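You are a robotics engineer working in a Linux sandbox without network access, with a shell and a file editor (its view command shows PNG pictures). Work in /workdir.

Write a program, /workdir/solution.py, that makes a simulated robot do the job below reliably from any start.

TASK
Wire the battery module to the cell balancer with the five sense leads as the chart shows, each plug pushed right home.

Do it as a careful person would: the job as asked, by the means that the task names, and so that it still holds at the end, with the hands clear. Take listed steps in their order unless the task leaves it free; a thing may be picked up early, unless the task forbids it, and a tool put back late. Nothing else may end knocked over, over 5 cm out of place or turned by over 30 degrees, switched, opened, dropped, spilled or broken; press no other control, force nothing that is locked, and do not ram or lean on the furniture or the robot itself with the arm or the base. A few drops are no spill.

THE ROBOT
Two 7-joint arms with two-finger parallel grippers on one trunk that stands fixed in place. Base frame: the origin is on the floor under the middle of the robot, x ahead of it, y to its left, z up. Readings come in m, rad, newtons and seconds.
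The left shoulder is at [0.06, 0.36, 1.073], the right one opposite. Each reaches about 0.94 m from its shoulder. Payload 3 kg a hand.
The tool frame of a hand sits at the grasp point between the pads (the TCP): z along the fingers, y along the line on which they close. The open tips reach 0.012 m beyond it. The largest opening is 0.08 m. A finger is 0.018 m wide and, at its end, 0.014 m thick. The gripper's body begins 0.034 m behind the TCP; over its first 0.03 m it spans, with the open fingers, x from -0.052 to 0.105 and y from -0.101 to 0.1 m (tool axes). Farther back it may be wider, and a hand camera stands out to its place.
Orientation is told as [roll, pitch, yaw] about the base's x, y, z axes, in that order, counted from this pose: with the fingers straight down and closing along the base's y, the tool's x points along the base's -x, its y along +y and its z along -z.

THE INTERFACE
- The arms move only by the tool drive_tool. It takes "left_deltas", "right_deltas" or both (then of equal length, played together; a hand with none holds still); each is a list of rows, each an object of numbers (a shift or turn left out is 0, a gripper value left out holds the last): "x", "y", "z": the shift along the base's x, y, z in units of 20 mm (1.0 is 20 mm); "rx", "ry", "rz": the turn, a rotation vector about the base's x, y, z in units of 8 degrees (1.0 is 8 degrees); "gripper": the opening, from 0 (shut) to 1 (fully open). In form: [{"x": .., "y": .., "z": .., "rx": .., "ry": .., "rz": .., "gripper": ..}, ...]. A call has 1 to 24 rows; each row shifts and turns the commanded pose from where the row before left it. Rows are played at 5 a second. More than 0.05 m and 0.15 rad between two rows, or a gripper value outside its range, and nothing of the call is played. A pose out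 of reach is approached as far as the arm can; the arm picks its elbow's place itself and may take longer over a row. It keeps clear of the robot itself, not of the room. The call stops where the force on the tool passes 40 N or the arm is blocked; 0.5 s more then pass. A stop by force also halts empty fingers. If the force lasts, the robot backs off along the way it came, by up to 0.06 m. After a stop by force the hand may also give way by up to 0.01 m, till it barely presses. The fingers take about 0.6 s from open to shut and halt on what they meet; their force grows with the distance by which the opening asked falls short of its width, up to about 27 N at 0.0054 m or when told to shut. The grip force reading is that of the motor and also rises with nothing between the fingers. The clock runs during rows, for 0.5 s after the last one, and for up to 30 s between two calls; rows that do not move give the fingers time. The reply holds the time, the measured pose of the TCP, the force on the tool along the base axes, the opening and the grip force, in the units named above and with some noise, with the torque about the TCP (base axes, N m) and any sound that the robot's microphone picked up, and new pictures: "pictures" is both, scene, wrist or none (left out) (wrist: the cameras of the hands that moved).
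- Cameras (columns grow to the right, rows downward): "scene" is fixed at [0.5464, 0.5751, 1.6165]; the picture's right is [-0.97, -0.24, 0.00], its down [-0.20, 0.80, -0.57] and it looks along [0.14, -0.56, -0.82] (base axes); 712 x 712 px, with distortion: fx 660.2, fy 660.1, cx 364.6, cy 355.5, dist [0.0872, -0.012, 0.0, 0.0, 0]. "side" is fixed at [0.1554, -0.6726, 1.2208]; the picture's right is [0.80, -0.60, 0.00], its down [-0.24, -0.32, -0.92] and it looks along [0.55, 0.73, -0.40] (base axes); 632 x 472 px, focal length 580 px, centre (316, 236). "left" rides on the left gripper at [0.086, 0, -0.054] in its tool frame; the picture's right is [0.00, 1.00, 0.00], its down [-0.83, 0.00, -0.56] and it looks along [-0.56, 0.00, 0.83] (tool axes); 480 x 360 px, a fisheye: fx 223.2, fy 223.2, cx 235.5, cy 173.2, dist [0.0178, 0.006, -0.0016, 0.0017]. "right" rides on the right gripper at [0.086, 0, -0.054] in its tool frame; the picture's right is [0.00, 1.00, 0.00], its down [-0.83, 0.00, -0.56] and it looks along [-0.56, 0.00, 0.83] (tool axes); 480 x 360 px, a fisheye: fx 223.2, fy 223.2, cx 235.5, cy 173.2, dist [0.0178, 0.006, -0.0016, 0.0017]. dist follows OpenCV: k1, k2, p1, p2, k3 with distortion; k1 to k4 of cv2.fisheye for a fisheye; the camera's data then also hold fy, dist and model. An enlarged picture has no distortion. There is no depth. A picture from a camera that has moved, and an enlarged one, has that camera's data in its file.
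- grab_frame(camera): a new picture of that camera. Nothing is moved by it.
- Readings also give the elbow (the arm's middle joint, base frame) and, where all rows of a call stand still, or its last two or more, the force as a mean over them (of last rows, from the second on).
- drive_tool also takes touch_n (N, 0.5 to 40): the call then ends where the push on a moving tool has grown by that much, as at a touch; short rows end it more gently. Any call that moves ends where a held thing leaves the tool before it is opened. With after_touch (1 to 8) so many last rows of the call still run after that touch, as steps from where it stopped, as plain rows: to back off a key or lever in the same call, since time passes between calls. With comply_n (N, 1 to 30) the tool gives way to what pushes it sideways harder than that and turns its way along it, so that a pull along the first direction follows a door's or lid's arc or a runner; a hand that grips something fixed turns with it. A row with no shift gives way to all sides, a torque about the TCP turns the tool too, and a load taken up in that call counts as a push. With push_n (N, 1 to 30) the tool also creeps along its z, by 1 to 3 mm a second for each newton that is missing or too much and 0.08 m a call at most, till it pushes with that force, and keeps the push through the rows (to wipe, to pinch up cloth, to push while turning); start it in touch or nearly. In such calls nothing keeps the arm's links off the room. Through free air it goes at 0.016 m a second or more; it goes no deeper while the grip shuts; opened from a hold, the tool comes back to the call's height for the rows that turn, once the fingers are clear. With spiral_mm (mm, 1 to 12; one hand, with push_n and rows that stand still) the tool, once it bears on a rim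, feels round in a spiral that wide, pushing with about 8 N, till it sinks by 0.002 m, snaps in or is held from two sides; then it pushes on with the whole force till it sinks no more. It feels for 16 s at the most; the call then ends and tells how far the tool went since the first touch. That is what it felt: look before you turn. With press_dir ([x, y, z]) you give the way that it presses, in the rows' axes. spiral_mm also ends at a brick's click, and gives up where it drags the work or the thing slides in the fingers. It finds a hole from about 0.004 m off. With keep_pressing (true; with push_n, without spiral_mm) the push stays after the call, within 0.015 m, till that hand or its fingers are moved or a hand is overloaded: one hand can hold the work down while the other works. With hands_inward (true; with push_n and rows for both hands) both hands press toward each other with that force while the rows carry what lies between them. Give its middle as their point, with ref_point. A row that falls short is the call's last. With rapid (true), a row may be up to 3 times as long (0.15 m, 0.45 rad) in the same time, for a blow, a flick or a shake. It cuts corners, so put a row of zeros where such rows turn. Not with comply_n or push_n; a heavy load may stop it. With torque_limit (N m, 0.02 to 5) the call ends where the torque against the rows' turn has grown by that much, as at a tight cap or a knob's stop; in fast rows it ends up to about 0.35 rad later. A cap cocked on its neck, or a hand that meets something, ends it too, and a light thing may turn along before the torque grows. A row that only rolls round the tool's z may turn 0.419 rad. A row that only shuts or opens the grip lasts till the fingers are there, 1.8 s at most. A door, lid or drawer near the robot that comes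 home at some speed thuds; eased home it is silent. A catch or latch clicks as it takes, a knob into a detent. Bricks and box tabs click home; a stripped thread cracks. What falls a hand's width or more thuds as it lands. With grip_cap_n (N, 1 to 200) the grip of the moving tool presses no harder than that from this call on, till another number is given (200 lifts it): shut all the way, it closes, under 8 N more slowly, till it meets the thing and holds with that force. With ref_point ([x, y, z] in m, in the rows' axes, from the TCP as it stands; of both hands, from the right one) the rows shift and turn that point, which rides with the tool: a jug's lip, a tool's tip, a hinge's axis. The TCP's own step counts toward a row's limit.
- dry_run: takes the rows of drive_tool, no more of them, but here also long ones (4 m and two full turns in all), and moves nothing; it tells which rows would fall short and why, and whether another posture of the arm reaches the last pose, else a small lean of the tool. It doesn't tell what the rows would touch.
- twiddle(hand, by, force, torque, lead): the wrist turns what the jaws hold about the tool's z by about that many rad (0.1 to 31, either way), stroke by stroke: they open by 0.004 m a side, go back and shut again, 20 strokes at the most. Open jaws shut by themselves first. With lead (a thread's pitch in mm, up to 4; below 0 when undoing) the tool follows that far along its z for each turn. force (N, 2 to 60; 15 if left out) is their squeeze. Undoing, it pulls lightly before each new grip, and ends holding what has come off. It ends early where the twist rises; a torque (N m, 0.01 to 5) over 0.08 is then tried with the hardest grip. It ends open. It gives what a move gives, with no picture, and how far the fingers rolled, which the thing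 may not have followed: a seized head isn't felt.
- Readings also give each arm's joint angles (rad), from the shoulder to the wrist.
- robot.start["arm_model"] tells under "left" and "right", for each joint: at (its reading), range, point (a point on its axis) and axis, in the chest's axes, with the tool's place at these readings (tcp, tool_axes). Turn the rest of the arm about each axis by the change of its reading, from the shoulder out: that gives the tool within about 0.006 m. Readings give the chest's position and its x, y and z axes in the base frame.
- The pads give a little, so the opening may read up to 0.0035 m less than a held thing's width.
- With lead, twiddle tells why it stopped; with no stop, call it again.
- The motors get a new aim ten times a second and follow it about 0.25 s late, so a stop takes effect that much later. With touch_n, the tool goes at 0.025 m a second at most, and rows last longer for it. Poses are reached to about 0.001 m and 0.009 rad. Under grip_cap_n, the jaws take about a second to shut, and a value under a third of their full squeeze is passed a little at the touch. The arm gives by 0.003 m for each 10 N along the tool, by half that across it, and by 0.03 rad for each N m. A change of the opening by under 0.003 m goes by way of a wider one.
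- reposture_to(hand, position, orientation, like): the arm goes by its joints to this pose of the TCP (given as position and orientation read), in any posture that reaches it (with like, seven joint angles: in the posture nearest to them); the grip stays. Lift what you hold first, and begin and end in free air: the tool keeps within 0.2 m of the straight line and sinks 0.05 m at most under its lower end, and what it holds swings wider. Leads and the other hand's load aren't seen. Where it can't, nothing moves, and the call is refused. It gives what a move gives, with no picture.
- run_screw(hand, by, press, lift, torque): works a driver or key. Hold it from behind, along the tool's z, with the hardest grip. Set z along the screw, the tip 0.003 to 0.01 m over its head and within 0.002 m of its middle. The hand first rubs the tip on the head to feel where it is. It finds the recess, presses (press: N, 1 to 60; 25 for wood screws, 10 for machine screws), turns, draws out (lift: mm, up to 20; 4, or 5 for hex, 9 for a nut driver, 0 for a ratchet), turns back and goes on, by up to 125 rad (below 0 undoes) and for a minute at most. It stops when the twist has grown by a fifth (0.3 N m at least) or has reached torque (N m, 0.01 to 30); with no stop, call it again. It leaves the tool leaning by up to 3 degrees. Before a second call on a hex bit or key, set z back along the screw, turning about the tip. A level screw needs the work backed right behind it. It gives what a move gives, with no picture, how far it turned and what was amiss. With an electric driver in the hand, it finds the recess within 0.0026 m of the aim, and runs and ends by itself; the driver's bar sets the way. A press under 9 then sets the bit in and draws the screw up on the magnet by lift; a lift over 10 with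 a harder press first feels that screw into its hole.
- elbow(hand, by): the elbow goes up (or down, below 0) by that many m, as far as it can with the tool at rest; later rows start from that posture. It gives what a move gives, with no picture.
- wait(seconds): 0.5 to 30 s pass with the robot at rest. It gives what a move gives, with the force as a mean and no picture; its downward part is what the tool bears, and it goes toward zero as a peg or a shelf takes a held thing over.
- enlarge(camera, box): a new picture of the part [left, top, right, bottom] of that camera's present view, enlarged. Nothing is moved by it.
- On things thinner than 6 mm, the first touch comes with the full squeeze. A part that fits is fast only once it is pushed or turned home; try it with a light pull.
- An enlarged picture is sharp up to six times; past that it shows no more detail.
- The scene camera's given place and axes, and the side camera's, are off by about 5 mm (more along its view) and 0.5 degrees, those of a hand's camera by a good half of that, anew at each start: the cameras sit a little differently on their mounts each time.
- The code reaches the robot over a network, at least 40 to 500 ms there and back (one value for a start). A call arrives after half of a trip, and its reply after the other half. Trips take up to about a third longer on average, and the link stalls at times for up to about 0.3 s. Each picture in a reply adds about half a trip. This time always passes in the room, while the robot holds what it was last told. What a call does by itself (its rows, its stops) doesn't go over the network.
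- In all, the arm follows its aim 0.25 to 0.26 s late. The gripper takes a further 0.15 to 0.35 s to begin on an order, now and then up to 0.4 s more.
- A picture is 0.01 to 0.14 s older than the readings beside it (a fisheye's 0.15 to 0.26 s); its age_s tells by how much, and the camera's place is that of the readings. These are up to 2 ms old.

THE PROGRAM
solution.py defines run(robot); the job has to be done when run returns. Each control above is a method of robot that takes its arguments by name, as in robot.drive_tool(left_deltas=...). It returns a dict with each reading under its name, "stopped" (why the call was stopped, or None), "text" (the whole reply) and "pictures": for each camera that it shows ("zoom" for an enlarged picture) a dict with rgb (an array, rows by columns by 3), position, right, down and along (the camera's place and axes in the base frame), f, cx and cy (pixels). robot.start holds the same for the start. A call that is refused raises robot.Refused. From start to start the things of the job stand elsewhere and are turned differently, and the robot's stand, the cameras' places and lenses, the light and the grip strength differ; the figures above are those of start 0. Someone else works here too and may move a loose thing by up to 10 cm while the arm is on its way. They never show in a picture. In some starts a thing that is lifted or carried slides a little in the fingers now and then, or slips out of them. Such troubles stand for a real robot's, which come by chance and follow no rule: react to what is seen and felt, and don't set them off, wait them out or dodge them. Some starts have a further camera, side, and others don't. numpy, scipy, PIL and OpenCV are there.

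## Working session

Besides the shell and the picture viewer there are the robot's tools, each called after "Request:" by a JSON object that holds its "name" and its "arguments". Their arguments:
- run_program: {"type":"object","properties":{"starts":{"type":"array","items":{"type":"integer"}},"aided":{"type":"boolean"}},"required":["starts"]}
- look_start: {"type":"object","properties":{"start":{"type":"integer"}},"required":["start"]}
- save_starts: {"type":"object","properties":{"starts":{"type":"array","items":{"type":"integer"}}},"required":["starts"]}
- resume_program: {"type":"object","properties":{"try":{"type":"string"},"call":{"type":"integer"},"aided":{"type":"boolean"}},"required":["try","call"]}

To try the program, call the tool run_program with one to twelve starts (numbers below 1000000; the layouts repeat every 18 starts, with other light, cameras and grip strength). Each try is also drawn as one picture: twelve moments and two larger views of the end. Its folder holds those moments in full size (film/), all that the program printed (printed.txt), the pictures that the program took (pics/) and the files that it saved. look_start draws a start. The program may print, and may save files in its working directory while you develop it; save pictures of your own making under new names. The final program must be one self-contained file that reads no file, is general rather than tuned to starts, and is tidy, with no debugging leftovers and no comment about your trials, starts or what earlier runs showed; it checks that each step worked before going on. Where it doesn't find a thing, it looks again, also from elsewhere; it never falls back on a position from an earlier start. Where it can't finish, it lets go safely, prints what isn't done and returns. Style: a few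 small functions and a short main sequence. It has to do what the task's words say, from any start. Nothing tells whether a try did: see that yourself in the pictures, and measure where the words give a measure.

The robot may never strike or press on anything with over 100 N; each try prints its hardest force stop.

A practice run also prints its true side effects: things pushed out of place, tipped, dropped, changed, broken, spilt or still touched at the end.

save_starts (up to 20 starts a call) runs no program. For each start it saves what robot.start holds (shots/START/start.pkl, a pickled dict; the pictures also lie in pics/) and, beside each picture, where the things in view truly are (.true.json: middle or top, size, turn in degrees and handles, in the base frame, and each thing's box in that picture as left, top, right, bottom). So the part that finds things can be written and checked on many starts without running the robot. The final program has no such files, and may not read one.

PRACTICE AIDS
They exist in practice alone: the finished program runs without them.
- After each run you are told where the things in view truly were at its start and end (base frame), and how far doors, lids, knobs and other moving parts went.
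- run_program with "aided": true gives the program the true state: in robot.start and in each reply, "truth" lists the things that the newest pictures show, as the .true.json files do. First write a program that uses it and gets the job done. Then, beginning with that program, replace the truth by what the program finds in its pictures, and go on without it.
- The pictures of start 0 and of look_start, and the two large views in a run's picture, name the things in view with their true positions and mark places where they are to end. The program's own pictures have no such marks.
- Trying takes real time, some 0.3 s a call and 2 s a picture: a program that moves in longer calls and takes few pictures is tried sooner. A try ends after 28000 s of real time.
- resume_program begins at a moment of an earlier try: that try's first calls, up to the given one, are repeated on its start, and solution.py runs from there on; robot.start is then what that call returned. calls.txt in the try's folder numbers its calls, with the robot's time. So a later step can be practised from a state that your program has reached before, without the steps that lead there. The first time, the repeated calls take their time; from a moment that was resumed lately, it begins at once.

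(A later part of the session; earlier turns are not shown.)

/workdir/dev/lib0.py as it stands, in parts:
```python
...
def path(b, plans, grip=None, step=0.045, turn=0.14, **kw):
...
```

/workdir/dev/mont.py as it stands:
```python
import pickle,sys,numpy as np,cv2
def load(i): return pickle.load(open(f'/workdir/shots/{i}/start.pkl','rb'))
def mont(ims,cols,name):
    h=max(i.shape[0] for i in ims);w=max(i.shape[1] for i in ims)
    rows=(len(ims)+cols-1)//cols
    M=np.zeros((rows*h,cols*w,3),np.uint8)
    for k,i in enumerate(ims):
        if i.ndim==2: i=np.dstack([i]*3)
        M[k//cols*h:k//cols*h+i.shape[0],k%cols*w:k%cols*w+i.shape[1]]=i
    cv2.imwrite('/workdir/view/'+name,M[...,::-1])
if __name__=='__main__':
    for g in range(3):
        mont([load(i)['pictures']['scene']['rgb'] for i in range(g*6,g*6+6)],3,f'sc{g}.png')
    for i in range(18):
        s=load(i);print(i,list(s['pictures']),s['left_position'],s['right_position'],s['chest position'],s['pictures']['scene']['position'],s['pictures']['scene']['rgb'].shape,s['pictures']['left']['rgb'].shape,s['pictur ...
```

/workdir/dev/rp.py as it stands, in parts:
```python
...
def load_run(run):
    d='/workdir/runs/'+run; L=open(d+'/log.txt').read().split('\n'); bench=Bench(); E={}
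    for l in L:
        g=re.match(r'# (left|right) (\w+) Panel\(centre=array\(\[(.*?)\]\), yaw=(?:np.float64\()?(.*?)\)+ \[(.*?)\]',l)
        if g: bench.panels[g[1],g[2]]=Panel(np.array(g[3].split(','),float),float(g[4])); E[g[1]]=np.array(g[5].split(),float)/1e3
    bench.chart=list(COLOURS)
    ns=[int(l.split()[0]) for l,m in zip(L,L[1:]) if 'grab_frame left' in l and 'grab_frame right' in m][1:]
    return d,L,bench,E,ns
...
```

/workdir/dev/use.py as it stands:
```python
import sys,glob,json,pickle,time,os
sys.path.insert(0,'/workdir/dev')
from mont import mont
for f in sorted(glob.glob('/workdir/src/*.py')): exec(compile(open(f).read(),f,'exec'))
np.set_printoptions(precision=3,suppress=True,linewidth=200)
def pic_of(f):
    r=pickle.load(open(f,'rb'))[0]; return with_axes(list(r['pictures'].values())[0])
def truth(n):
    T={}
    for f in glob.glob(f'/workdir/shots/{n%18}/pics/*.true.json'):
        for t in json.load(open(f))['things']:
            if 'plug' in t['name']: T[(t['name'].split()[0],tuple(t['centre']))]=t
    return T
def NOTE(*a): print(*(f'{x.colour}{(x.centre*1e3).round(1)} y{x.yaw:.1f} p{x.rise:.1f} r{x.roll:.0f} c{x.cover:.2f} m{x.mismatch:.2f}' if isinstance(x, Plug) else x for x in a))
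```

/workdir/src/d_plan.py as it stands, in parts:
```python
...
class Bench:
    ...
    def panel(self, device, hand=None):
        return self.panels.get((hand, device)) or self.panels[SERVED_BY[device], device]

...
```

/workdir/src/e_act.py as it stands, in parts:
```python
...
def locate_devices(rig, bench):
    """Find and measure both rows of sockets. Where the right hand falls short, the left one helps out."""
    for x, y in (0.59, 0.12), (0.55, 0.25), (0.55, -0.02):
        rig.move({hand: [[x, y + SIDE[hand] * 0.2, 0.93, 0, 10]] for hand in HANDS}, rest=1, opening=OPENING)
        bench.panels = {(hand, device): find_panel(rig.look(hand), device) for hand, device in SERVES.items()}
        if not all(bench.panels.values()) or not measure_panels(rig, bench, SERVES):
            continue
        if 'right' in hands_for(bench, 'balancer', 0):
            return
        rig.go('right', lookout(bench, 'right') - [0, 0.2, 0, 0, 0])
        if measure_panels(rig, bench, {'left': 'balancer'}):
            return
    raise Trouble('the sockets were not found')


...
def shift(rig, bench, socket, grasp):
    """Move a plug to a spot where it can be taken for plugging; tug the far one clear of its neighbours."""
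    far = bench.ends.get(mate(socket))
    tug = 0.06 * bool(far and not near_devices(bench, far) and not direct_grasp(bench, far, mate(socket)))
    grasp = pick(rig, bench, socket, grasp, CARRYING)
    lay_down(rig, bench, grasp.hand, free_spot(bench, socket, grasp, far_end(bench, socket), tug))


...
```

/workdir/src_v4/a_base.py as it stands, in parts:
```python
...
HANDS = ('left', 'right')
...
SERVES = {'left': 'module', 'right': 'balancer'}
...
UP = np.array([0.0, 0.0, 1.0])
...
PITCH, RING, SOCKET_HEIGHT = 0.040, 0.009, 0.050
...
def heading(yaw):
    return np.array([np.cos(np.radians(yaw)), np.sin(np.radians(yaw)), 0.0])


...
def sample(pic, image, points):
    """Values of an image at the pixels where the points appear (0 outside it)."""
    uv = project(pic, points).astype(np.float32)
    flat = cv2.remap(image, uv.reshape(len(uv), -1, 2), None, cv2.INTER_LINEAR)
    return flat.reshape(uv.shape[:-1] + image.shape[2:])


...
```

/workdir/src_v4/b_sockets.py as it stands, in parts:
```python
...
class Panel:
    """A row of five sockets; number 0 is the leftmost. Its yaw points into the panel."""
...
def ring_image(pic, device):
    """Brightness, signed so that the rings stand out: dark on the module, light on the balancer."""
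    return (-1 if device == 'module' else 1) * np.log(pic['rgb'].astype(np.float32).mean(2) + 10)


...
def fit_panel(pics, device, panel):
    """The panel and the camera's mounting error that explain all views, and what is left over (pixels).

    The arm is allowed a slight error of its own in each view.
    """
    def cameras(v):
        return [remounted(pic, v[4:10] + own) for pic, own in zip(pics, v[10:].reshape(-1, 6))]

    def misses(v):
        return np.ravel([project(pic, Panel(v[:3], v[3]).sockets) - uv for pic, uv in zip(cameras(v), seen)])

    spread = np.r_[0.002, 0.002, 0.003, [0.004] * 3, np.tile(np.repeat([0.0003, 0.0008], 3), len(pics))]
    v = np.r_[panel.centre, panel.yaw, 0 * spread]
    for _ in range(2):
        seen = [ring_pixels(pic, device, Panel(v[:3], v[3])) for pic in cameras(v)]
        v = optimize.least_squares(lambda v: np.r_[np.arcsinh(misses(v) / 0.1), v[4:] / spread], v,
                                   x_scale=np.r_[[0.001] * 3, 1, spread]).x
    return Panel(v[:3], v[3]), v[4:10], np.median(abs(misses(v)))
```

Request:
{"name": "run_program", "arguments": {"starts": [200,201,202,203,204,205,206,207,208,209]}}

```text
start 200: the program ran to its end; ended at 659 s after 319 calls; force stops 0; side effects: none; picture: runs/020_start200/film.png
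truly, at the start (base frame, m): black sense lead middle [0.643, 0.286, 0.742]; black plug middle [0.627, 0.555, 0.747], turned 175.0 degrees; black plug middle [0.666, 0.017, 0.747], turned -176.0 degrees; white sense lead middle [0.651, 0.327, 0.743]; white plug middle [0.681, 0.597, 0.747], turned 170.0 degrees; white plug middle [0.593, 0.064, 0.749], turned 162.0 degrees; yellow sense lead middle [0.741, 0.315, 0.742]; yellow plug middle [0.77, 0.585, 0.747], turned 174.0 degrees; yellow plug middle [0.712, 0.044, 0.747], turned 174.0 degrees; blue sense lead middle [0.593, 0.229, 0.742]; blue plug middle [0.597, 0.499, 0.747], turned -179.0 degrees; blue plug middle [0.601, -0.042, 0.747], turned 176.0 degrees; red sense lead middle [0.697, 0.215, 0.742]; red plug middle [0.708, 0.487, 0.747], turned 178.0 degrees; red plug middle [0.686, -0.056, 0.747], turned 178.0 degrees
truly, at the end (base frame, m): black sense lead middle [0.641, 0.296, 0.759]; black plug middle [0.76, 0.455, 0.79], turned 90.0 degrees; black plug middle [0.76, 0.155, 0.79], turned -90.0 degrees; white sense lead middle [0.642, 0.28, 0.761]; white plug middle [0.76, 0.415, 0.79], turned 90.0 degrees; white plug middle [0.76, 0.115, 0.79], turned -90.0 degrees; yellow sense lead middle [0.639, 0.23, 0.761]; yellow plug middle [0.76, 0.375, 0.79], turned 90.0 degrees; yellow plug middle [0.76, 0.075, 0.79], turned -90.0 degrees; blue sense lead middle [0.637, 0.189, 0.764]; blue plug middle [0.76, 0.335, 0.79], turned 90.0 degrees; blue plug middle [0.76, 0.035, 0.79], turned -90.0 degrees; red sense lead middle [0.64, 0.152, 0.764]; red plug middle [0.76, 0.295, 0.79], turned 90.0 degrees; red plug middle [0.76, -0.005, 0.79], turned -18.0 degrees
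All five leads are plugged in.
{'shift': 5, 'plug_in': 10}

start 201: the program ran to its end; ended at 597 s after 326 calls; force stops 0; side effects: none; picture: runs/020_start201/film.png
truly, at the start (base frame, m): black sense lead middle [0.662, 0.159, 0.743]; black plug middle [0.684, 0.427, 0.747], turned 174.0 degrees; black plug middle [0.638, -0.109, 0.747], turned 176.0 degrees; white sense lead middle [0.615, 0.253, 0.742]; white plug middle [0.637, 0.524, 0.747], turned 175.0 degrees; white plug middle [0.592, -0.018, 0.747], turned 175.0 degrees; yellow sense lead middle [0.754, 0.091, 0.742]; yellow plug middle [0.74, 0.363, 0.747], turned -177.0 degrees; yellow plug middle [0.769, -0.18, 0.747], turned -177.0 degrees; blue sense lead middle [0.628, 0.084, 0.743]; blue plug middle [0.639, 0.355, 0.747], turned 178.0 degrees; blue plug middle [0.618, -0.186, 0.747], turned 172.0 degrees; red sense lead middle [0.633, -0.008, 0.742]; red plug middle [0.69, 0.257, 0.747], turned 170.0 degrees; red plug middle [0.576, -0.274, 0.747], turned 168.0 degrees
truly, at the end (base frame, m): black sense lead middle [0.654, 0.203, 0.786]; black plug middle [0.76, 0.354, 0.79], turned 91.0 degrees; black plug middle [0.76, 0.055, 0.79], turned -91.0 degrees; white sense lead middle [0.65, 0.195, 0.761]; white plug middle [0.76, 0.315, 0.79], turned 90.0 degrees; white plug middle [0.76, 0.015, 0.79], turned -90.0 degrees; yellow sense lead middle [0.645, 0.103, 0.76]; yellow plug middle [0.76, 0.275, 0.79], turned -73.0 degrees; yellow plug middle [0.76, -0.025, 0.79], turned -90.0 degrees; blue sense lead middle [0.666, 0.112, 0.756]; blue plug middle [0.76, 0.235, 0.79], turned 90.0 degrees; blue plug middle [0.76, -0.065, 0.79], turned -90.0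 degrees; red sense lead middle [0.639, 0.041, 0.758]; red plug middle [0.76, 0.194, 0.79], turned 91.0 degrees; red plug middle [0.76, -0.105, 0.79], turned -90.0 degrees
All five leads are plugged in.
{'shift': 4, 'haul': 1, 'plug_in': 12, 'trouble': 2}

start 202: the program ran to its end; ended at 656 s after 334 calls; force stops 0; side effects: none; picture: runs/020_start202/film.png
truly, at the start (base frame, m): black sense lead middle [0.76, 0.265, 0.742]; black plug middle [0.772, 0.537, 0.747], turned 177.0 degrees; black plug middle [0.747, -0.006, 0.747], turned 177.0 degrees; white sense lead middle [0.628, 0.211, 0.742]; white plug middle [0.622, 0.483, 0.747], turned -179.0 degrees; white plug middle [0.635, -0.061, 0.747], turned -179.0 degrees; yellow sense lead middle [0.723, 0.188, 0.742]; yellow plug middle [0.726, 0.458, 0.747], turned -179.0 degrees; yellow plug middle [0.722, -0.082, 0.747], turned 176.0 degrees; blue sense lead middle [0.704, 0.001, 0.744]; blue plug middle [0.746, 0.266, 0.747], turned -178.0 degrees; blue plug middle [0.655, -0.265, 0.747], turned 171.0 degrees; red sense lead middle [0.696, 0.032, 0.742]; red plug middle [0.699, 0.3, 0.747], turned -178.0 degrees; red plug middle [0.701, -0.236, 0.747], turned 179.0 degrees
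truly, at the end (base frame, m): black sense lead middle [0.651, 0.227, 0.755]; black plug middle [0.76, 0.355, 0.79], turned 90.0 degrees; black plug middle [0.76, 0.055, 0.79], turned -90.0 degrees; white sense lead middle [0.65, 0.184, 0.757]; white plug middle [0.76, 0.315, 0.79], turned 90.0 degrees; white plug middle [0.76, 0.015, 0.79], turned -90.0 degrees; yellow sense lead middle [0.657, 0.152, 0.759]; yellow plug middle [0.76, 0.275, 0.79], turned 90.0 degrees; yellow plug middle [0.76, -0.025, 0.79], turned -90.0 degrees; blue sense lead middle [0.651, 0.065, 0.757]; blue plug middle [0.76, 0.235, 0.79], turned 90.0 degrees; blue plug middle [0.76, -0.065, 0.79], turned -90.0 degrees; red sense lead middle [0.651, 0.033, 0.758]; red plug middle [0.76, 0.195, 0.79], turned 90.0 degrees; red plug middle [0.76, -0.105, 0.79], turned -90.0 degrees
All five leads are plugged in.
{'shift': 4, 'haul': 1, 'plug_in': 10}

start 203: the program ran to its end; ended at 16 s after 15 calls; force stops 0; side effects: none; picture: runs/020_start203/film.png
truly, at the start (base frame, m): black sense lead middle [0.748, 0.225, 0.742]; black plug middle [0.753, 0.496, 0.747], turned 179.0 degrees; black plug middle [0.744, -0.047, 0.747], turned 179.0 degrees; white sense lead middle [0.652, 0.192, 0.742]; white plug middle [0.663, 0.464, 0.747], turned 177.0 degrees; white plug middle [0.657, -0.079, 0.747], turned -176.0 degrees; yellow sense lead middle [0.732, 0.143, 0.743]; yellow plug middle [0.74, 0.414, 0.747], turned 179.0 degrees; yellow plug middle [0.725, -0.129, 0.747], turned -174.0 degrees; blue sense lead middle [0.63, -0.004, 0.742]; blue plug middle [0.612, 0.267, 0.747], turned -176.0 degrees; blue plug middle [0.649, -0.275, 0.747], turned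 -176.0 degrees; red sense lead middle [0.729, -0.049, 0.742]; red plug middle [0.68, 0.218, 0.747], turned -169.0 degrees; red plug middle [0.78, -0.315, 0.747], turned -169.0 degrees
truly, at the end (base frame, m): black sense lead middle [0.748, 0.225, 0.742]; black plug middle [0.753, 0.496, 0.747], turned 179.0 degrees; black plug middle [0.744, -0.047, 0.747], turned 179.0 degrees; white sense lead middle [0.652, 0.192, 0.742]; white plug middle [0.663, 0.464, 0.747], turned 177.0 degrees; white plug middle [0.657, -0.079, 0.747], turned -176.0 degrees; yellow sense lead middle [0.732, 0.143, 0.743]; yellow plug middle [0.74, 0.414, 0.747], turned 179.0 degrees; yellow plug middle [0.725, -0.129, 0.747], turned -174.0 degrees; blue sense lead middle [0.63, -0.004, 0.742]; blue plug middle [0.612, 0.267, 0.747], turned -176.0 degrees; blue plug middle [0.649, -0.275, 0.747], turned -176.0 degrees; red sense lead middle [0.729, -0.049, 0.742]; red plug middle [0.68, 0.218, 0.747], turned -169.0 degrees; red plug middle [0.78, -0.315, 0.747], turned -169.0 degrees
Stopped: the sockets were not found
Not plugged right home: B0, B1, B2, B3, B4, IN 0, IN 1, IN 2, IN 3, IN 4
{'trouble': 1}

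start 204: the program ran to its end; ended at 751 s after 347 calls; force stops 0; side effects: none; picture: runs/020_start204/film.png
truly, at the start (base frame, m): black sense lead middle [0.731, 0.115, 0.742]; black plug middle [0.74, 0.387, 0.747], turned 178.0 degrees; black plug middle [0.722, -0.157, 0.747], turned 178.0 degrees; white sense lead middle [0.622, 0.258, 0.742]; white plug middle [0.644, 0.529, 0.747], turned 175.0 degrees; white plug middle [0.599, -0.013, 0.747], turned 175.0 degrees; yellow sense lead middle [0.711, 0.231, 0.742]; yellow plug middle [0.709, 0.503, 0.747], turned -180.0 degrees; yellow plug middle [0.713, -0.04, 0.747], turned -180.0 degrees; blue sense lead middle [0.57, 0.068, 0.742]; blue plug middle [0.569, 0.34, 0.747], turned -180.0 degrees; blue plug middle [0.571, -0.204, 0.747], turned -180.0 degrees; red sense lead middle [0.662, 0.017, 0.742]; red plug middle [0.695, 0.287, 0.747], turned 173.0 degrees; red plug middle [0.63, -0.253, 0.747], turned 173.0 degrees
truly, at the end (base frame, m): black sense lead middle [0.64, 0.241, 0.761]; black plug middle [0.76, 0.405, 0.79], turned -89.0 degrees; black plug middle [0.76, 0.105, 0.79], turned -90.0 degrees; white sense lead middle [0.639, 0.226, 0.758]; white plug middle [0.76, 0.365, 0.79], turned 90.0 degrees; white plug middle [0.76, 0.065, 0.79], turned -90.0 degrees; yellow sense lead middle [0.643, 0.187, 0.757]; yellow plug middle [0.76, 0.325, 0.79], turned 90.0 degrees; yellow plug middle [0.76, 0.025, 0.79], turned -90.0 degrees; blue sense lead middle [0.637, 0.123, 0.761]; blue plug middle [0.76, 0.285, 0.79], turned 90.0 degrees; blue plug middle [0.76, -0.015, 0.79], turned -90.0 degrees; red sense lead middle [0.656, 0.118, 0.758]; red plug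 middle [0.76, 0.245, 0.79], turned 85.0 degrees; red plug middle [0.76, -0.055, 0.79], turned -91.0 degrees
All five leads are plugged in.
{'shift': 4, 'haul': 1, 'plug_in': 13, 'trouble': 3, 'press': 1}

start 205: the program ran to its end; ended at 473 s after 270 calls; force stops 0; side effects: none; picture: runs/020_start205/film.png
truly, at the start (base frame, m): black sense lead middle [0.658, 0.273, 0.742]; black plug middle [0.656, 0.545, 0.747], turned -180.0 degrees; black plug middle [0.66, 0.001, 0.747], turned -180.0 degrees; white sense lead middle [0.581, 0.275, 0.742]; white plug middle [0.577, 0.547, 0.747], turned -179.0 degrees; white plug middle [0.585, 0.003, 0.747], turned -175.0 degrees; yellow sense lead middle [0.742, 0.27, 0.743]; yellow plug middle [0.777, 0.537, 0.747], turned 160.0 degrees; yellow plug middle [0.714, 0.0, 0.747], turned 173.0 degrees; blue sense lead middle [0.605, 0.153, 0.742]; blue plug middle [0.619, 0.425, 0.747], turned 177.0 degrees; blue plug middle [0.587, -0.118, 0.747], turned 175.0 degrees; red sense lead middle [0.713, 0.152, 0.742]; red plug middle [0.697, 0.424, 0.747], turned -177.0 degrees; red plug middle [0.729, -0.119, 0.747], turned -177.0 degrees
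truly, at the end (base frame, m): black sense lead middle [0.661, 0.275, 0.756]; black plug middle [0.76, 0.455, 0.79], turned 90.0 degrees; black plug middle [0.76, 0.155, 0.79], turned -90.0 degrees; white sense lead middle [0.637, 0.265, 0.761]; white plug middle [0.76, 0.415, 0.79], turned 90.0 degrees; white plug middle [0.76, 0.115, 0.79], turned -90.0 degrees; yellow sense lead middle [0.654, 0.211, 0.758]; yellow plug middle [0.76, 0.375, 0.79], turned 90.0 degrees; yellow plug middle [0.76, 0.075, 0.79], turned -90.0 degrees; blue sense lead middle [0.638, 0.179, 0.76]; blue plug middle [0.76, 0.335, 0.79], turned 90.0 degrees; blue plug middle [0.76, 0.035, 0.79], turned -90.0 degrees; red sense lead middle [0.653, 0.143, 0.757]; red plug middle [0.76, 0.295, 0.79], turned 89.0 degrees; red plug middle [0.76, -0.005, 0.79], turned -90.0 degrees
All five leads are plugged in.
{'shift': 2, 'haul': 1, 'plug_in': 10}

start 206: the program ran to its end; ended at 588 s after 283 calls; force stops 0; side effects: none; picture: runs/020_start206/film.png
truly, at the start (base frame, m): black sense lead middle [0.71, 0.349, 0.743]; black plug middle [0.754, 0.617, 0.747], turned 170.0 degrees; black plug middle [0.663, 0.082, 0.747], turned 171.0 degrees; white sense lead middle [0.613, 0.298, 0.742]; white plug middle [0.642, 0.568, 0.747], turned 174.0 degrees; white plug middle [0.585, 0.029, 0.747], turned 174.0 degrees; yellow sense lead middle [0.751, 0.267, 0.742]; yellow plug middle [0.777, 0.538, 0.747], turned 172.0 degrees; yellow plug middle [0.727, -0.004, 0.747], turned 175.0 degrees; blue sense lead middle [0.623, 0.23, 0.743]; blue plug middle [0.601, 0.5, 0.747], turned -177.0 degrees; blue plug middle [0.642, -0.04, 0.747], turned -176.0 degrees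; red sense lead middle [0.691, 0.217, 0.742]; red plug middle [0.697, 0.485, 0.747], turned 178.0 degrees; red plug middle [0.688, -0.051, 0.747], turned 179.0 degrees
truly, at the end (base frame, m): black sense lead middle [0.647, 0.326, 0.758]; black plug middle [0.76, 0.455, 0.79], turned 90.0 degrees; black plug middle [0.76, 0.155, 0.79], turned -90.0 degrees; white sense lead middle [0.643, 0.28, 0.76]; white plug middle [0.76, 0.415, 0.79], turned 90.0 degrees; white plug middle [0.76, 0.115, 0.79], turned -90.0 degrees; yellow sense lead middle [0.645, 0.21, 0.758]; yellow plug middle [0.76, 0.375, 0.79], turned -98.0 degrees; yellow plug middle [0.76, 0.075, 0.79], turned -90.0 degrees; blue sense lead middle [0.642, 0.196, 0.759]; blue plug middle [0.76, 0.335, 0.79], turned 90.0 degrees; blue plug middle [0.76, 0.035, 0.79], turned -90.0 degrees; red sense lead middle [0.646, 0.171, 0.764]; red plug middle [0.76, 0.295, 0.79], turned 90.0 degrees; red plug middle [0.76, -0.005, 0.79], turned -156.0 degrees
All five leads are plugged in.
{'shift': 3, 'haul': 1, 'plug_in': 10}

start 207: the program ran to its end; ended at 511 s after 269 calls; force stops 0; side effects: none; picture: runs/020_start207/film.png
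truly, at the start (base frame, m): black sense lead middle [0.641, 0.173, 0.742]; black plug middle [0.642, 0.444, 0.747], turned 179.0 degrees; black plug middle [0.634, -0.096, 0.747], turned -175.0 degrees; white sense lead middle [0.603, 0.213, 0.742]; white plug middle [0.607, 0.485, 0.747], turned 179.0 degrees; white plug middle [0.599, -0.059, 0.747], turned 179.0 degrees; yellow sense lead middle [0.716, 0.207, 0.743]; yellow plug middle [0.709, 0.479, 0.747], turned -179.0 degrees; yellow plug middle [0.722, -0.065, 0.747], turned -179.0 degrees; blue sense lead middle [0.64, 0.027, 0.743]; blue plug middle [0.623, 0.293, 0.747], turned 166.0 degrees; blue plug middle [0.66, -0.242, 0.747], turned -176.0 degrees; red sense lead middle [0.712, 0.05, 0.742]; red plug middle [0.677, 0.32, 0.747], turned -173.0 degrees; red plug middle [0.747, -0.22, 0.747], turned -173.0 degrees
truly, at the end (base frame, m): black sense lead middle [0.647, 0.178, 0.762]; black plug middle [0.76, 0.355, 0.79], turned 90.0 degrees; black plug middle [0.76, 0.055, 0.79], turned -90.0 degrees; white sense lead middle [0.65, 0.19, 0.761]; white plug middle [0.76, 0.315, 0.79], turned 90.0 degrees; white plug middle [0.76, 0.015, 0.79], turned -90.0 degrees; yellow sense lead middle [0.644, 0.114, 0.759]; yellow plug middle [0.76, 0.275, 0.79], turned 90.0 degrees; yellow plug middle [0.76, -0.025, 0.79], turned -90.0 degrees; blue sense lead middle [0.645, 0.074, 0.757]; blue plug middle [0.76, 0.235, 0.79], turned 90.0 degrees; blue plug middle [0.76, -0.065, 0.79], turned -90.0 degrees; red sense lead middle [0.639, 0.056, 0.76]; red plug middle [0.76, 0.195, 0.79], turned 90.0 degrees; red plug middle [0.76, -0.105, 0.79], turned -90.0 degrees
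All five leads are plugged in.
{'shift': 4, 'plug_in': 10}

start 208: the program ran to its end; ended at 555 s after 305 calls; force stops 0; side effects: none; picture: runs/020_start208/film.png
truly, at the start (base frame, m): black sense lead middle [0.667, 0.211, 0.742]; black plug middle [0.661, 0.483, 0.747], turned -179.0 degrees; black plug middle [0.672, -0.061, 0.747], turned -179.0 degrees; white sense lead middle [0.598, 0.189, 0.742]; white plug middle [0.621, 0.46, 0.747], turned 175.0 degrees; white plug middle [0.574, -0.082, 0.747], turned 175.0 degrees; yellow sense lead middle [0.732, 0.183, 0.742]; yellow plug middle [0.741, 0.452, 0.747], turned -178.0 degrees; yellow plug middle [0.726, -0.087, 0.747], turned 178.0 degrees; blue sense lead middle [0.625, 0.105, 0.742]; blue plug middle [0.632, 0.377, 0.747], turned 178.0 degrees; blue plug middle [0.618, -0.167, 0.747], turned 178.0 degrees; red sense lead middle [0.704, -0.024, 0.743]; red plug middle [0.751, 0.234, 0.747], turned 153.0 degrees; red plug middle [0.691, -0.292, 0.747], turned 174.0 degrees
truly, at the end (base frame, m): black sense lead middle [0.65, 0.206, 0.756]; black plug middle [0.76, 0.355, 0.79], turned 90.0 degrees; black plug middle [0.76, 0.055, 0.79], turned -90.0 degrees; white sense lead middle [0.637, 0.164, 0.759]; white plug middle [0.76, 0.315, 0.79], turned 90.0 degrees; white plug middle [0.76, 0.015, 0.79], turned -90.0 degrees; yellow sense lead middle [0.664, 0.155, 0.762]; yellow plug middle [0.76, 0.275, 0.79], turned 90.0 degrees; yellow plug middle [0.76, -0.025, 0.79], turned -90.0 degrees; blue sense lead middle [0.645, 0.097, 0.758]; blue plug middle [0.76, 0.235, 0.79], turned 90.0 degrees; blue plug middle [0.76, -0.065, 0.79], turned -90.0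 degrees; red sense lead middle [0.673, 0.081, 0.768]; red plug middle [0.76, 0.195, 0.79], turned 175.0 degrees; red plug middle [0.76, -0.105, 0.79], turned -90.0 degrees
All five leads are plugged in.
{'shift': 3, 'haul': 1, 'plug_in': 10}

start 209: the program ran to its end; ended at 615 s after 285 calls; force stops 0; side effects: none; picture: runs/020_start209/film.png
truly, at the start (base frame, m): black sense lead middle [0.659, 0.222, 0.742]; black plug middle [0.666, 0.494, 0.747], turned 179.0 degrees; black plug middle [0.649, -0.049, 0.747], turned 176.0 degrees; white sense lead middle [0.593, 0.163, 0.742]; white plug middle [0.619, 0.432, 0.747], turned 175.0 degrees; white plug middle [0.57, -0.107, 0.747], turned 176.0 degrees; yellow sense lead middle [0.747, 0.089, 0.742]; yellow plug middle [0.738, 0.361, 0.747], turned -178.0 degrees; yellow plug middle [0.757, -0.183, 0.747], turned -178.0 degrees; blue sense lead middle [0.588, 0.018, 0.743]; blue plug middle [0.568, 0.281, 0.747], turned 165.0 degrees; blue plug middle [0.612, -0.25, 0.747], turned -173.0 degrees; red sense lead middle [0.674, 0.121, 0.742]; red plug middle [0.694, 0.393, 0.747], turned 175.0 degrees; red plug middle [0.65, -0.149, 0.747], turned 167.0 degrees; wiring chart middle [1.011, -0.186, 0.902], turned -93.0 degrees
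truly, at the end (base frame, m): black sense lead middle [0.637, 0.211, 0.76]; black plug middle [0.76, 0.355, 0.79], turned 90.0 degrees; black plug middle [0.76, 0.055, 0.79], turned -91.0 degrees; white sense lead middle [0.643, 0.173, 0.763]; white plug middle [0.76, 0.315, 0.79], turned 90.0 degrees; white plug middle [0.76, 0.015, 0.79], turned -90.0 degrees; yellow sense lead middle [0.64, 0.116, 0.757]; yellow plug middle [0.76, 0.274, 0.79], turned 91.0 degrees; yellow plug middle [0.76, -0.025, 0.79], turned -90.0 degrees; blue sense lead middle [0.642, 0.092, 0.775]; blue plug middle [0.76, 0.235, 0.79], turned 82.0 degrees; blue plug middle [0.76, -0.065, 0.79], turned -91.0 degrees; red sense lead middle [0.648, 0.072, 0.766]; red plug middle [0.76, 0.195, 0.79], turned 90.0 degrees; red plug middle [0.76, -0.105, 0.79], turned -91.0 degrees
All five leads are plugged in.
{'shift': 2, 'haul': 1, 'plug_in': 11, 'trouble': 1, 'press': 1}
```

```bash
cd /workdir && cat runs/020_start203/log.txt | cut -c1-200; cat dev/show.py; python3 dev/show.py a.png 2 runs/020_start203/p*.pkl
```

```text
1 2.0 drive l 7 [0.5896, 0.3208, 0.9306] [0.2, -10.0, 0.0] F [0.2, 0.3, -0.8] w 0.0219 q [0.1, 0.1, 0.0, 2.4, -0.0, 0.5, 0.1]
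1 2.0 drive r 7 [0.5904, -0.0816, 0.9299] [0.1, -9.9, 0.0] F [0.0, 0.6, 0.0] w 0.0224 q [0.3, 0.3, 0.2, 2.1, -0.2, 0.6, 0.7]
2 grab_frame left None
3 grab_frame right None
4 5.2 drive l 5 [0.5503, 0.4491, 0.9296] [0.2, -10.0, 0.0] F [0.1, 0.1, -0.7] w 0.0219 q [-0.1, 0.0, -0.1, 2.5, 0.1, 0.4, -0.2]
4 5.2 drive r 5 [0.5521, 0.0481, 0.9305] [0.1, -9.9, 0.0] F [0.1, -0.4, -0.9] w 0.0224 q [0.5, 0.4, 0.2, 2.0, -0.3, 0.7, 0.9]
5 grab_frame left None
6 grab_frame right None
7 8.8 drive l 7 [0.5531, 0.1813, 0.9302] [0.2, -10.1, 0.0] F [-0.1, 0.1, 0.3] w 0.0219 q [0.2, 0.1, 0.2, 2.4, -0.2, 0.5, 0.5]
7 8.8 drive r 7 [0.5494, -0.2194, 0.9301] [0.1, -9.9, 0.0] F [0.2, -0.5, 0.3] w 0.0224 q [0.2, 0.1, 0.1, 2.5, -0.1, 0.5, 0.4]
8 grab_frame left None
9 grab_frame right None
# TROUBLE the sockets were not found
10 10.7 drive l 1 [0.5525, 0.182, 0.9303] [0.2, -10.1, 0.0] F [0.1, 0.1, -0.5] w 0.0329 q [0.2, 0.1, 0.2, 2.4, -0.2, 0.5, 0.5]
11 11.7 drive l 2 [0.5538, 0.1834, 0.9806] [0.2, -10.0, -0.1] F [-0.6, 0.6, 0.0] w 0.0329 q [0.2, -0.0, 0.2, 2.4, -0.1, 0.6, 0.4]
12 12.9 drive l 2 [0.5504, 0.1842, 0.9808] [-0.3, 0.0, -0.1] F [0.3, 0.8, 0.3] w 0.0329 q [0.2, 0.0, 0.2, 2.3, -0.0, 0.8, 0.3]
13 13.9 drive r 1 [0.5491, -0.2198, 0.9302] [0.1, -9.9, 0.0] F [0.7, -0.7, 0.0] w 0.0332 q [0.2, 0.0, 0.1, 2.5, -0.1, 0.5, 0.4]
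14 14.9 drive r 2 [0.5477, -0.2204, 0.9793] [0.1, -9.9, 0.0] F [-0.1, 0.9, 0.0] w 0.0332 q [0.2, -0.1, 0.1, 2.4, -0.1, 0.6, 0.3]
15 15.9 drive r 2 [0.5485, -0.2205, 0.9784] [0.1, 0.2, 0.1] F [-0.2, -0.4, -0.4] w 0.0332 q [0.2, 0.0, 0.1, 2.3, 0.0, 0.8, 0.3]
import sys,pickle,glob
sys.path.insert(0,'/workdir/dev')
from mont import mont
ims=[]
for f in sys.argv[3:]:
    r=pickle.load(open(f,'rb'))[0]
    ims+= [p['rgb'] for p in r['pictures'].values()]
mont(ims,int(sys.argv[2]),sys.argv[1])
```

View /workdir/view/a.png

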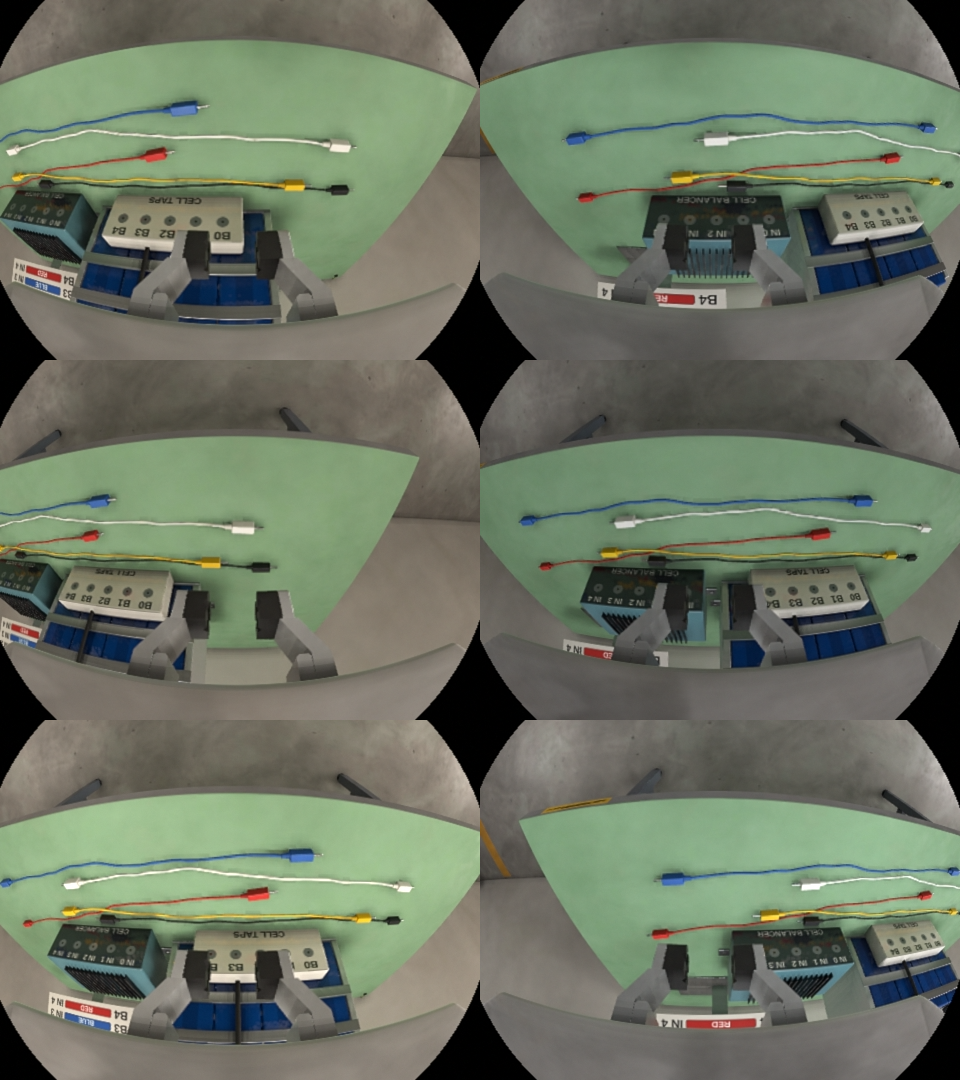

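```bash
cd /workdir/dev && cat > t44.py <<'E'
from use import *
import inspect,re
def scores(pic, device, height=0.79, step=0.002, take=4):
    xs = pic['position'][0] + np.arange(0.12, 0.48, step)
    ys = pic['position'][1] + np.arange(-0.35, 0.35, step)
    grid = np.stack(np.meshgrid(xs, ys, [height], indexing='ij'), -1)[:, :, 0]
    image = ring_image(pic, device)
    spokes = [np.array([0, np.cos(a), np.sin(a)]) * RING for a in np.arange(8) * np.pi / 4]
    contrast = [sample(pic, image, grid + 0.6 * s) - sample(pic, image, grid + 1.5 * s) for s in spokes]
    contrast = np.sort(contrast, 0)[:take].mean(0)
    S=[]
    for yaw in range(-16, 17, 2):
        five = np.array([ndimage.shift(contrast, heading(yaw + 90)[:2] * k * PITCH / step, order=1) for k in range(-2, 3)])
        S.append((five.min(0) + five.mean(0)) / 2)
    S=np.max(S,0); i,j=np.unravel_index(S.argmax(),S.shape)
    far=np.linalg.norm(grid-grid[i,j],axis=-1)>0.015
    k=np.unravel_index((S*far).argmax(),S.shape)
    return round(float(S[i,j]),2),grid[i,j][:2],round(float(S[k]),2),(grid[k]-grid[i,j])[:2]
if __name__=='__main__':
  for n in 2,3,5,6,8,9:
    print(n,scores(pic_of(f'../runs/020_start203/p{n:03d}.pkl'),'module' if n%3==2 else 'balancer'))
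  for d in sorted(glob.glob('../runs/01[4-9]*')+glob.glob('../runs/020*')):
    if os.path.exists(d+'/p003.pkl'): print(d[8:],*scores(pic_of(d+'/p002.pkl'),'module'),'|',*scores(pic_of(d+'/p003.pkl'),'balancer'))
E
python3 t44.py
```

```text
2 (0.54, array([0.768, 0.223]), 0.26, array([-0.002,  0.038]))
3 (0.19, array([ 0.761, -0.041]), 0.19, array([ 0.002, -0.038]))
5 (0.53, array([0.77 , 0.221]), 0.23, array([-0.002, -0.038]))
6 (0.19, array([ 0.755, -0.073]), 0.16, array([ 0.002, -0.04 ]))
8 (0.08, array([0.767, 0.223]), 0.08, array([ 0.12 , -0.376]))
9 (0.18, array([ 0.76 , -0.048]), 0.12, array([0.08 , 0.058]))
014_start72 0.55 [0.775 0.174] 0.34 [-0.002  0.04 ] | 0.4 [ 0.762 -0.125] 0.17 [ 0.    -0.038]
014_start74 0.51 [0.771 0.374] 0.33 [0.002 0.04 ] | 0.47 [0.776 0.073] 0.19 [0.004 0.042]
014_start75 0.55 [0.775 0.272] 0.41 [ 0.004 -0.04 ] | 0.47 [ 0.772 -0.026] 0.2 [0.   0.04]
014_start76 0.53 [0.774 0.271] 0.45 [ 0.004 -0.042] | 0.43 [ 0.774 -0.029] 0.25 [0.   0.04]
014_start77 0.52 [0.781 0.223] 0.28 [ 0.002 -0.042] | 0.45 [ 0.768 -0.075] 0.19 [0.   0.04]
014_start78 0.52 [0.778 0.324] 0.31 [-0.002 -0.038] | 0.46 [0.771 0.025] 0.24 [0.002 0.04 ]
014_start80 0.54 [0.769 0.373] 0.35 [0.002 0.04 ] | 0.49 [0.778 0.075] 0.18 [0.   0.04]
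014_start81 0.51 [0.773 0.276] 0.39 [ 0.   -0.04] | 0.47 [ 0.771 -0.03 ] 0.24 [0.    0.038]
014_start82 0.52 [0.774 0.274] 0.35 [ 0.   -0.04] | 0.49 [ 0.769 -0.025] 0.23 [-0.002  0.038]
014_start83 0.48 [0.77  0.276] 0.36 [ 0.    -0.038] | 0.48 [ 0.77  -0.029] 0.28 [0.    0.038]
015_start84 0.53 [0.769 0.321] 0.3 [-0.002 -0.038] | 0.44 [0.767 0.025] 0.26 [0.002 0.04 ]
015_start85 0.55 [0.78  0.274] 0.4 [ 0.004 -0.042] | 0.51 [ 0.772 -0.022] 0.25 [0.   0.04]
015_start86 0.46 [0.765 0.228] 0.22 [-0.002  0.038] | 0.5 [ 0.773 -0.077] 0.2 [ 0.002 -0.04 ]
015_start87 0.54 [0.774 0.272] 0.38 [ 0.002 -0.04 ] | 0.47 [ 0.775 -0.025] 0.25 [0.    0.036]
015_start88 0.52 [0.773 0.173] 0.28 [-0.002  0.042] | 0.44 [ 0.77  -0.126] 0.18 [ 0.   -0.04]
015_start89 0.51 [0.778 0.376] 0.43 [0.002 0.04 ] | 0.47 [0.768 0.072] 0.17 [0.002 0.038]
015_start92 0.54 [0.775 0.376] 0.41 [0.002 0.038] | 0.46 [0.772 0.074] 0.18 [0.    0.038]
015_start94 0.54 [0.777 0.274] 0.39 [ 0.   -0.04] | 0.46 [ 0.769 -0.024] 0.2 [0.    0.038]
015_start96 0.53 [0.777 0.325] 0.29 [-0.004  0.038] | 0.48 [0.773 0.023] 0.26 [0.   0.04]
015_start98 0.51 [0.767 0.371] 0.35 [0.004 0.04 ] | 0.51 [0.776 0.07 ] 0.25 [0.002 0.04 ]
016_start84 0.14 [ 0.923 -0.176] 0.13 [-0.012  0.054] | 0.06 [ 0.762 -0.007] 0.03 [-0.016 -0.002]
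017_start100 0.53 [0.771 0.274] 0.38 [ 0.    -0.038] | 0.35 [ 0.778 -0.019] 0.23 [0.   0.04]
017_start101 0.51 [0.774 0.275] 0.36 [ 0.002 -0.04 ] | 0.5 [ 0.769 -0.026] 0.23 [0.    0.038]
017_start103 0.49 [0.774 0.274] 0.39 [ 0.   -0.04] | 0.47 [ 0.771 -0.026] 0.25 [0.002 0.04 ]
017_start105 0.55 [0.772 0.274] 0.4 [ 0.002 -0.042] | 0.46 [ 0.775 -0.026] 0.23 [-0.002  0.04 ]
017_start110 0.55 [0.771 0.372] 0.38 [0.002 0.04 ] | 0.48 [0.777 0.074] 0.18 [0.002 0.042]
017_start112 0.48 [0.777 0.275] 0.37 [ 0.002 -0.042] | 0.47 [ 0.773 -0.03 ] 0.24 [-0.002  0.038]
017_start90 0.53 [0.773 0.172] 0.32 [-0.002  0.04 ] | 0.47 [ 0.773 -0.124] 0.19 [ 0.   -0.04]
017_start91 0.49 [0.773 0.375] 0.36 [0.   0.04] | 0.46 [0.78  0.077] 0.18 [0.002 0.04 ]
017_start93 0.52 [0.774 0.275] 0.35 [ 0.002 -0.04 ] | 0.49 [ 0.77  -0.026] 0.29 [-0.002  0.04 ]
017_start95 0.46 [0.766 0.225] 0.27 [-0.002  0.038] | 0.44 [ 0.771 -0.075] 0.18 [ 0.   -0.04]
017_start97 0.53 [0.77  0.373] 0.36 [0.002 0.04 ] | 0.39 [0.765 0.068] 0.14 [0.002 0.038]
017_start99 0.51 [0.77  0.273] 0.34 [ 0.002 -0.04 ] | 0.45 [ 0.773 -0.027] 0.23 [0.   0.04]
018_start91 0.15 [0.969 0.538] 0.14 [ 0.002 -0.04 ] | 0.41 [0.776 0.078] 0.29 [0.004 0.042]
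019_start100 0.52 [0.772 0.274] 0.39 [ 0.    -0.038] | 0.36 [ 0.776 -0.019] 0.25 [0.002 0.04 ]
019_start110 0.54 [0.771 0.372] 0.38 [0.002 0.04 ] | 0.47 [0.777 0.074] 0.17 [0.002 0.042]
019_start91 0.48 [0.771 0.375] 0.34 [0.002 0.04 ] | 0.48 [0.78  0.077] 0.19 [0.002 0.04 ]
020_start200 0.53 [0.776 0.374] 0.4 [0.002 0.042] | 0.49 [0.773 0.071] 0.19 [0.002 0.04 ]
020_start201 0.55 [0.775 0.276] 0.34 [ 0.002 -0.04 ] | 0.5 [ 0.767 -0.029] 0.23 [0.   0.04]
020_start202 0.49 [0.775 0.275] 0.42 [-0.002 -0.038] | 0.27 [ 0.766 -0.026] 0.18 [0.    0.038]
020_start203 0.54 [0.768 0.223] 0.26 [-0.002  0.038] | 0.19 [ 0.761 -0.041] 0.19 [ 0.002 -0.038]
020_start204 0.51 [0.776 0.326] 0.33 [-0.002  0.04 ] | 0.47 [0.773 0.026] 0.26 [0.    0.038]
020_start205 0.53 [0.777 0.375] 0.35 [0.    0.038] | 0.46 [0.777 0.073] 0.19 [0.002 0.04 ]
020_start206 0.54 [0.767 0.374] 0.31 [0.    0.038] | 0.51 [0.772 0.074] 0.17 [0.002 0.042]
020_start207 0.54 [0.774 0.276] 0.41 [ 0.   -0.04] | 0.44 [ 0.78  -0.024] 0.24 [0.002 0.04 ]
020_start208 0.53 [0.775 0.273] 0.36 [ 0.    -0.038] | 0.44 [ 0.779 -0.027] 0.25 [0.   0.04]
020_start209 0.53 [0.772 0.274] 0.41 [ 0.    -0.038] | 0.48 [ 0.774 -0.023] 0.27 [0.    0.038]
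```

```bash
cd /workdir/dev && cat > t45.py <<'E'
from use import *
ims=[]
for f,y in (('020_start203/p003',-0.075),('020_start203/p006',-0.075),('020_start203/p009',-0.075),('020_start202/p003',-0.025),('017_start100/p003',-0.025),('020_start201/p003',-0.025)):
    pic=pic_of(f'../runs/{f}.pkl')
    g=np.array([0.773,y,0.79])+np.arange(0.05,-0.05,-0.0004)[:,None,None]*UP+np.arange(0.16,-0.16,-0.0004)[None,:,None]*np.array([0,1,0])
    ims.append(np.clip(sample(pic,pic['rgb'],g).astype(float)*1.6,0,255).astype(np.uint8))
mont(ims,2,'a.png')
E
python3 t45.py
```

```text
(no output)
```

View /workdir/view/a.png

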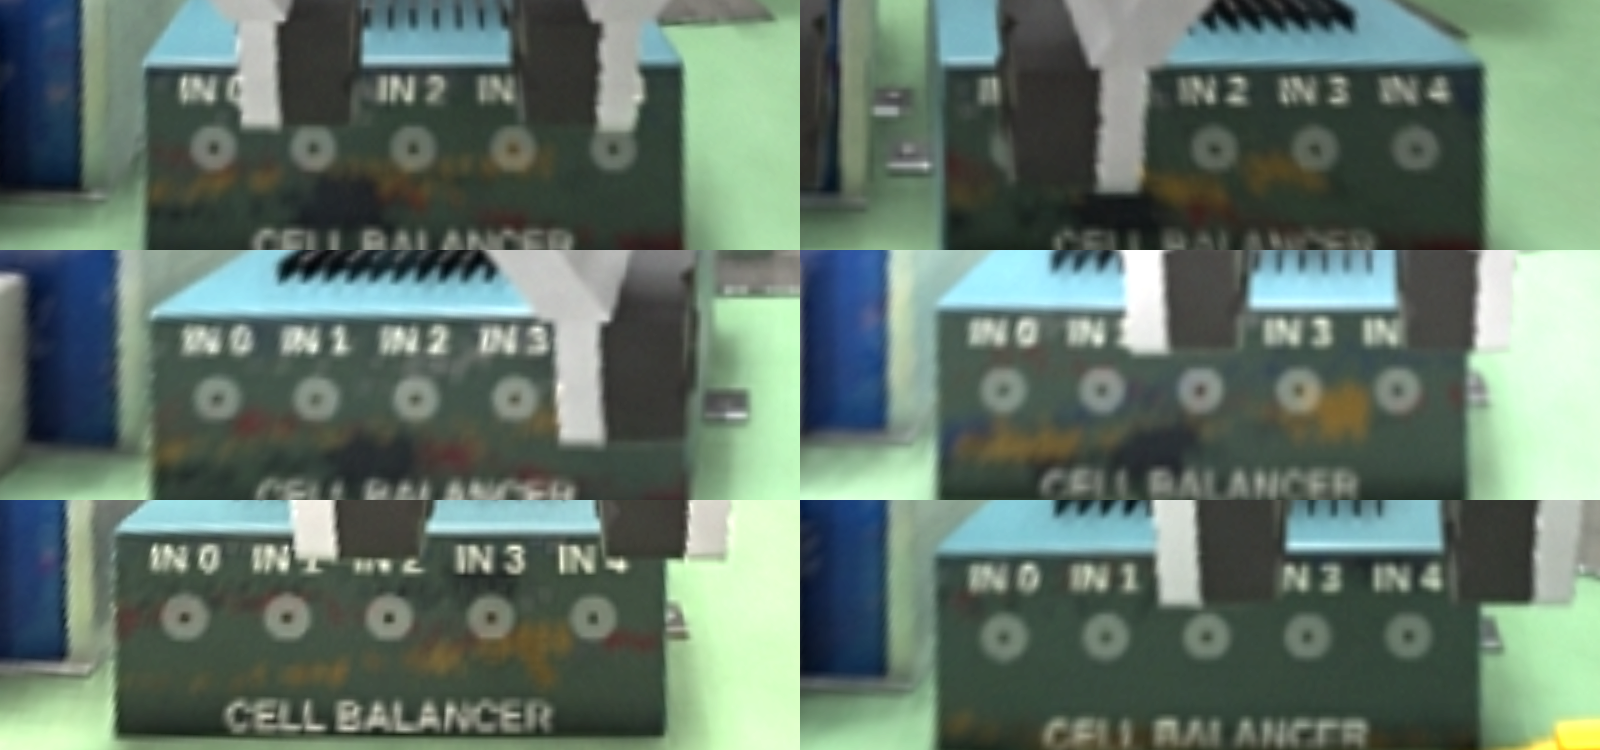

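```bash
cd /workdir && python3 - <<'E'
def sub(p,old,new):
    s=open(p).read(); assert s.count(old)==1,(p,old); open(p,'w').write(s.replace(old,new))
sub('src/e_act.py',"0.93, 0, 10]] for hand in HANDS}","0.93, 0, 22]] for hand in HANDS}")
sub('src/b_sockets.py',"np.median(abs(misses(v)))","np.median(np.linalg.norm(misses(v).reshape(-1, 5, 2), axis=-1), 0).max()")
sub('src/b_sockets.py',"and what is left over (pixels).","and the worst ring's miss (pixels).")
E
cd dev && cat > t46.py <<'E'
from rp import *
def one(run):
    d,L,bench,E,ns=load_run(run)
    out=[]
    for hand,dev in SERVES.items():
        n=[int(l.split()[0]) for l in L if f'enlarge {hand}' in l][:3]
        pics=[pic_of(f'{d}/p{k:03d}.pkl') for k in n]
        p=bench.panel(dev)
        for k in 0,1,-1:
            out.append(fit_panel(pics,dev,Panel(p.centre+[0.004,0.003+k*0.04,0],p.yaw+2))[2])
    print(run,np.array(out),flush=True)
if __name__=='__main__':
    from multiprocessing import Pool
    cv2.setNumThreads(1)
    Pool(2).map(one,sys.argv[1:],1)
E
time python3 t46.py $(cd ../runs; ls -d 015* 017* 020* | grep -v 203)
```

```text
015_start85 [ 0.242 11.461 12.078  0.018 29.3   13.439]
015_start84 [ 0.101 19.156 14.704  0.166 13.785 25.572]
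015_start86 [ 0.126 11.073 14.72   0.071 33.234 11.817]
015_start87 [ 0.224  5.879 17.48   0.221 31.046  9.423]
015_start88 [ 0.173 23.099 12.485  0.142 31.938 15.916]
015_start89 [ 0.196 20.098 13.196  0.123 21.097 22.738]
015_start92 [ 0.115 11.073 12.299  0.114 17.811 25.513]
015_start94 [ 0.094  9.269 12.098  0.096 16.897 15.685]
015_start96 [ 0.026 12.182 12.322  0.231 31.109  9.209]
015_start98 [ 0.159 17.794 15.072  0.111 29.104 11.827]
017_start100 [ 0.084 15.568 12.539  0.08  15.967 27.577]
017_start101 [ 0.076 10.167 12.184  0.129 32.233 15.869]
017_start103 [ 0.086 19.579 12.728  0.088 14.36  15.368]
017_start105 [ 0.132 13.177 12.481  0.103 29.502 10.429]
017_start110 [ 0.157 19.454 12.833  0.2   29.712 21.263]
017_start112 [ 0.078 17.51  12.307  0.098 30.597 24.601]
017_start90 [ 0.085 19.652  5.768  0.069 31.522  7.607]
017_start91 [ 0.097 17.287 12.217  0.022 30.254 27.423]
017_start93 [ 0.066 10.372 12.502  0.233 12.805 14.126]
017_start95 [ 0.122 15.908 14.371  0.122 17.875 15.602]
017_start97 [ 0.118 16.859 12.847  0.231 30.425 26.604]
017_start99 [ 0.105 14.734 12.421  0.029 20.969 11.526]
020_start201 [ 0.018  9.727 12.973  0.018 27.223 28.149]
020_start200 [ 0.102 16.638 13.289  0.186 18.785  6.8  ]
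020_start202 [ 0.122 20.733 12.385  0.255 31.709 21.569]
020_start204 [ 0.058 16.273 13.192  0.208 31.957 22.892]
020_start205 [ 0.108 17.117 12.792  0.103 32.055 21.412]
020_start206 [ 0.16  18.659 13.163  0.077 20.6    9.307]
020_start207 [ 0.165 16.64  13.104  0.13  29.73  24.528]
020_start208 [ 0.087 24.968 12.585  0.011 21.733 15.71 ]
020_start209 [ 0.034 18.742 12.227  0.178 20.27  21.695]
real	1m10.242s
user	1m52.088s
sys	0m22.774s
```

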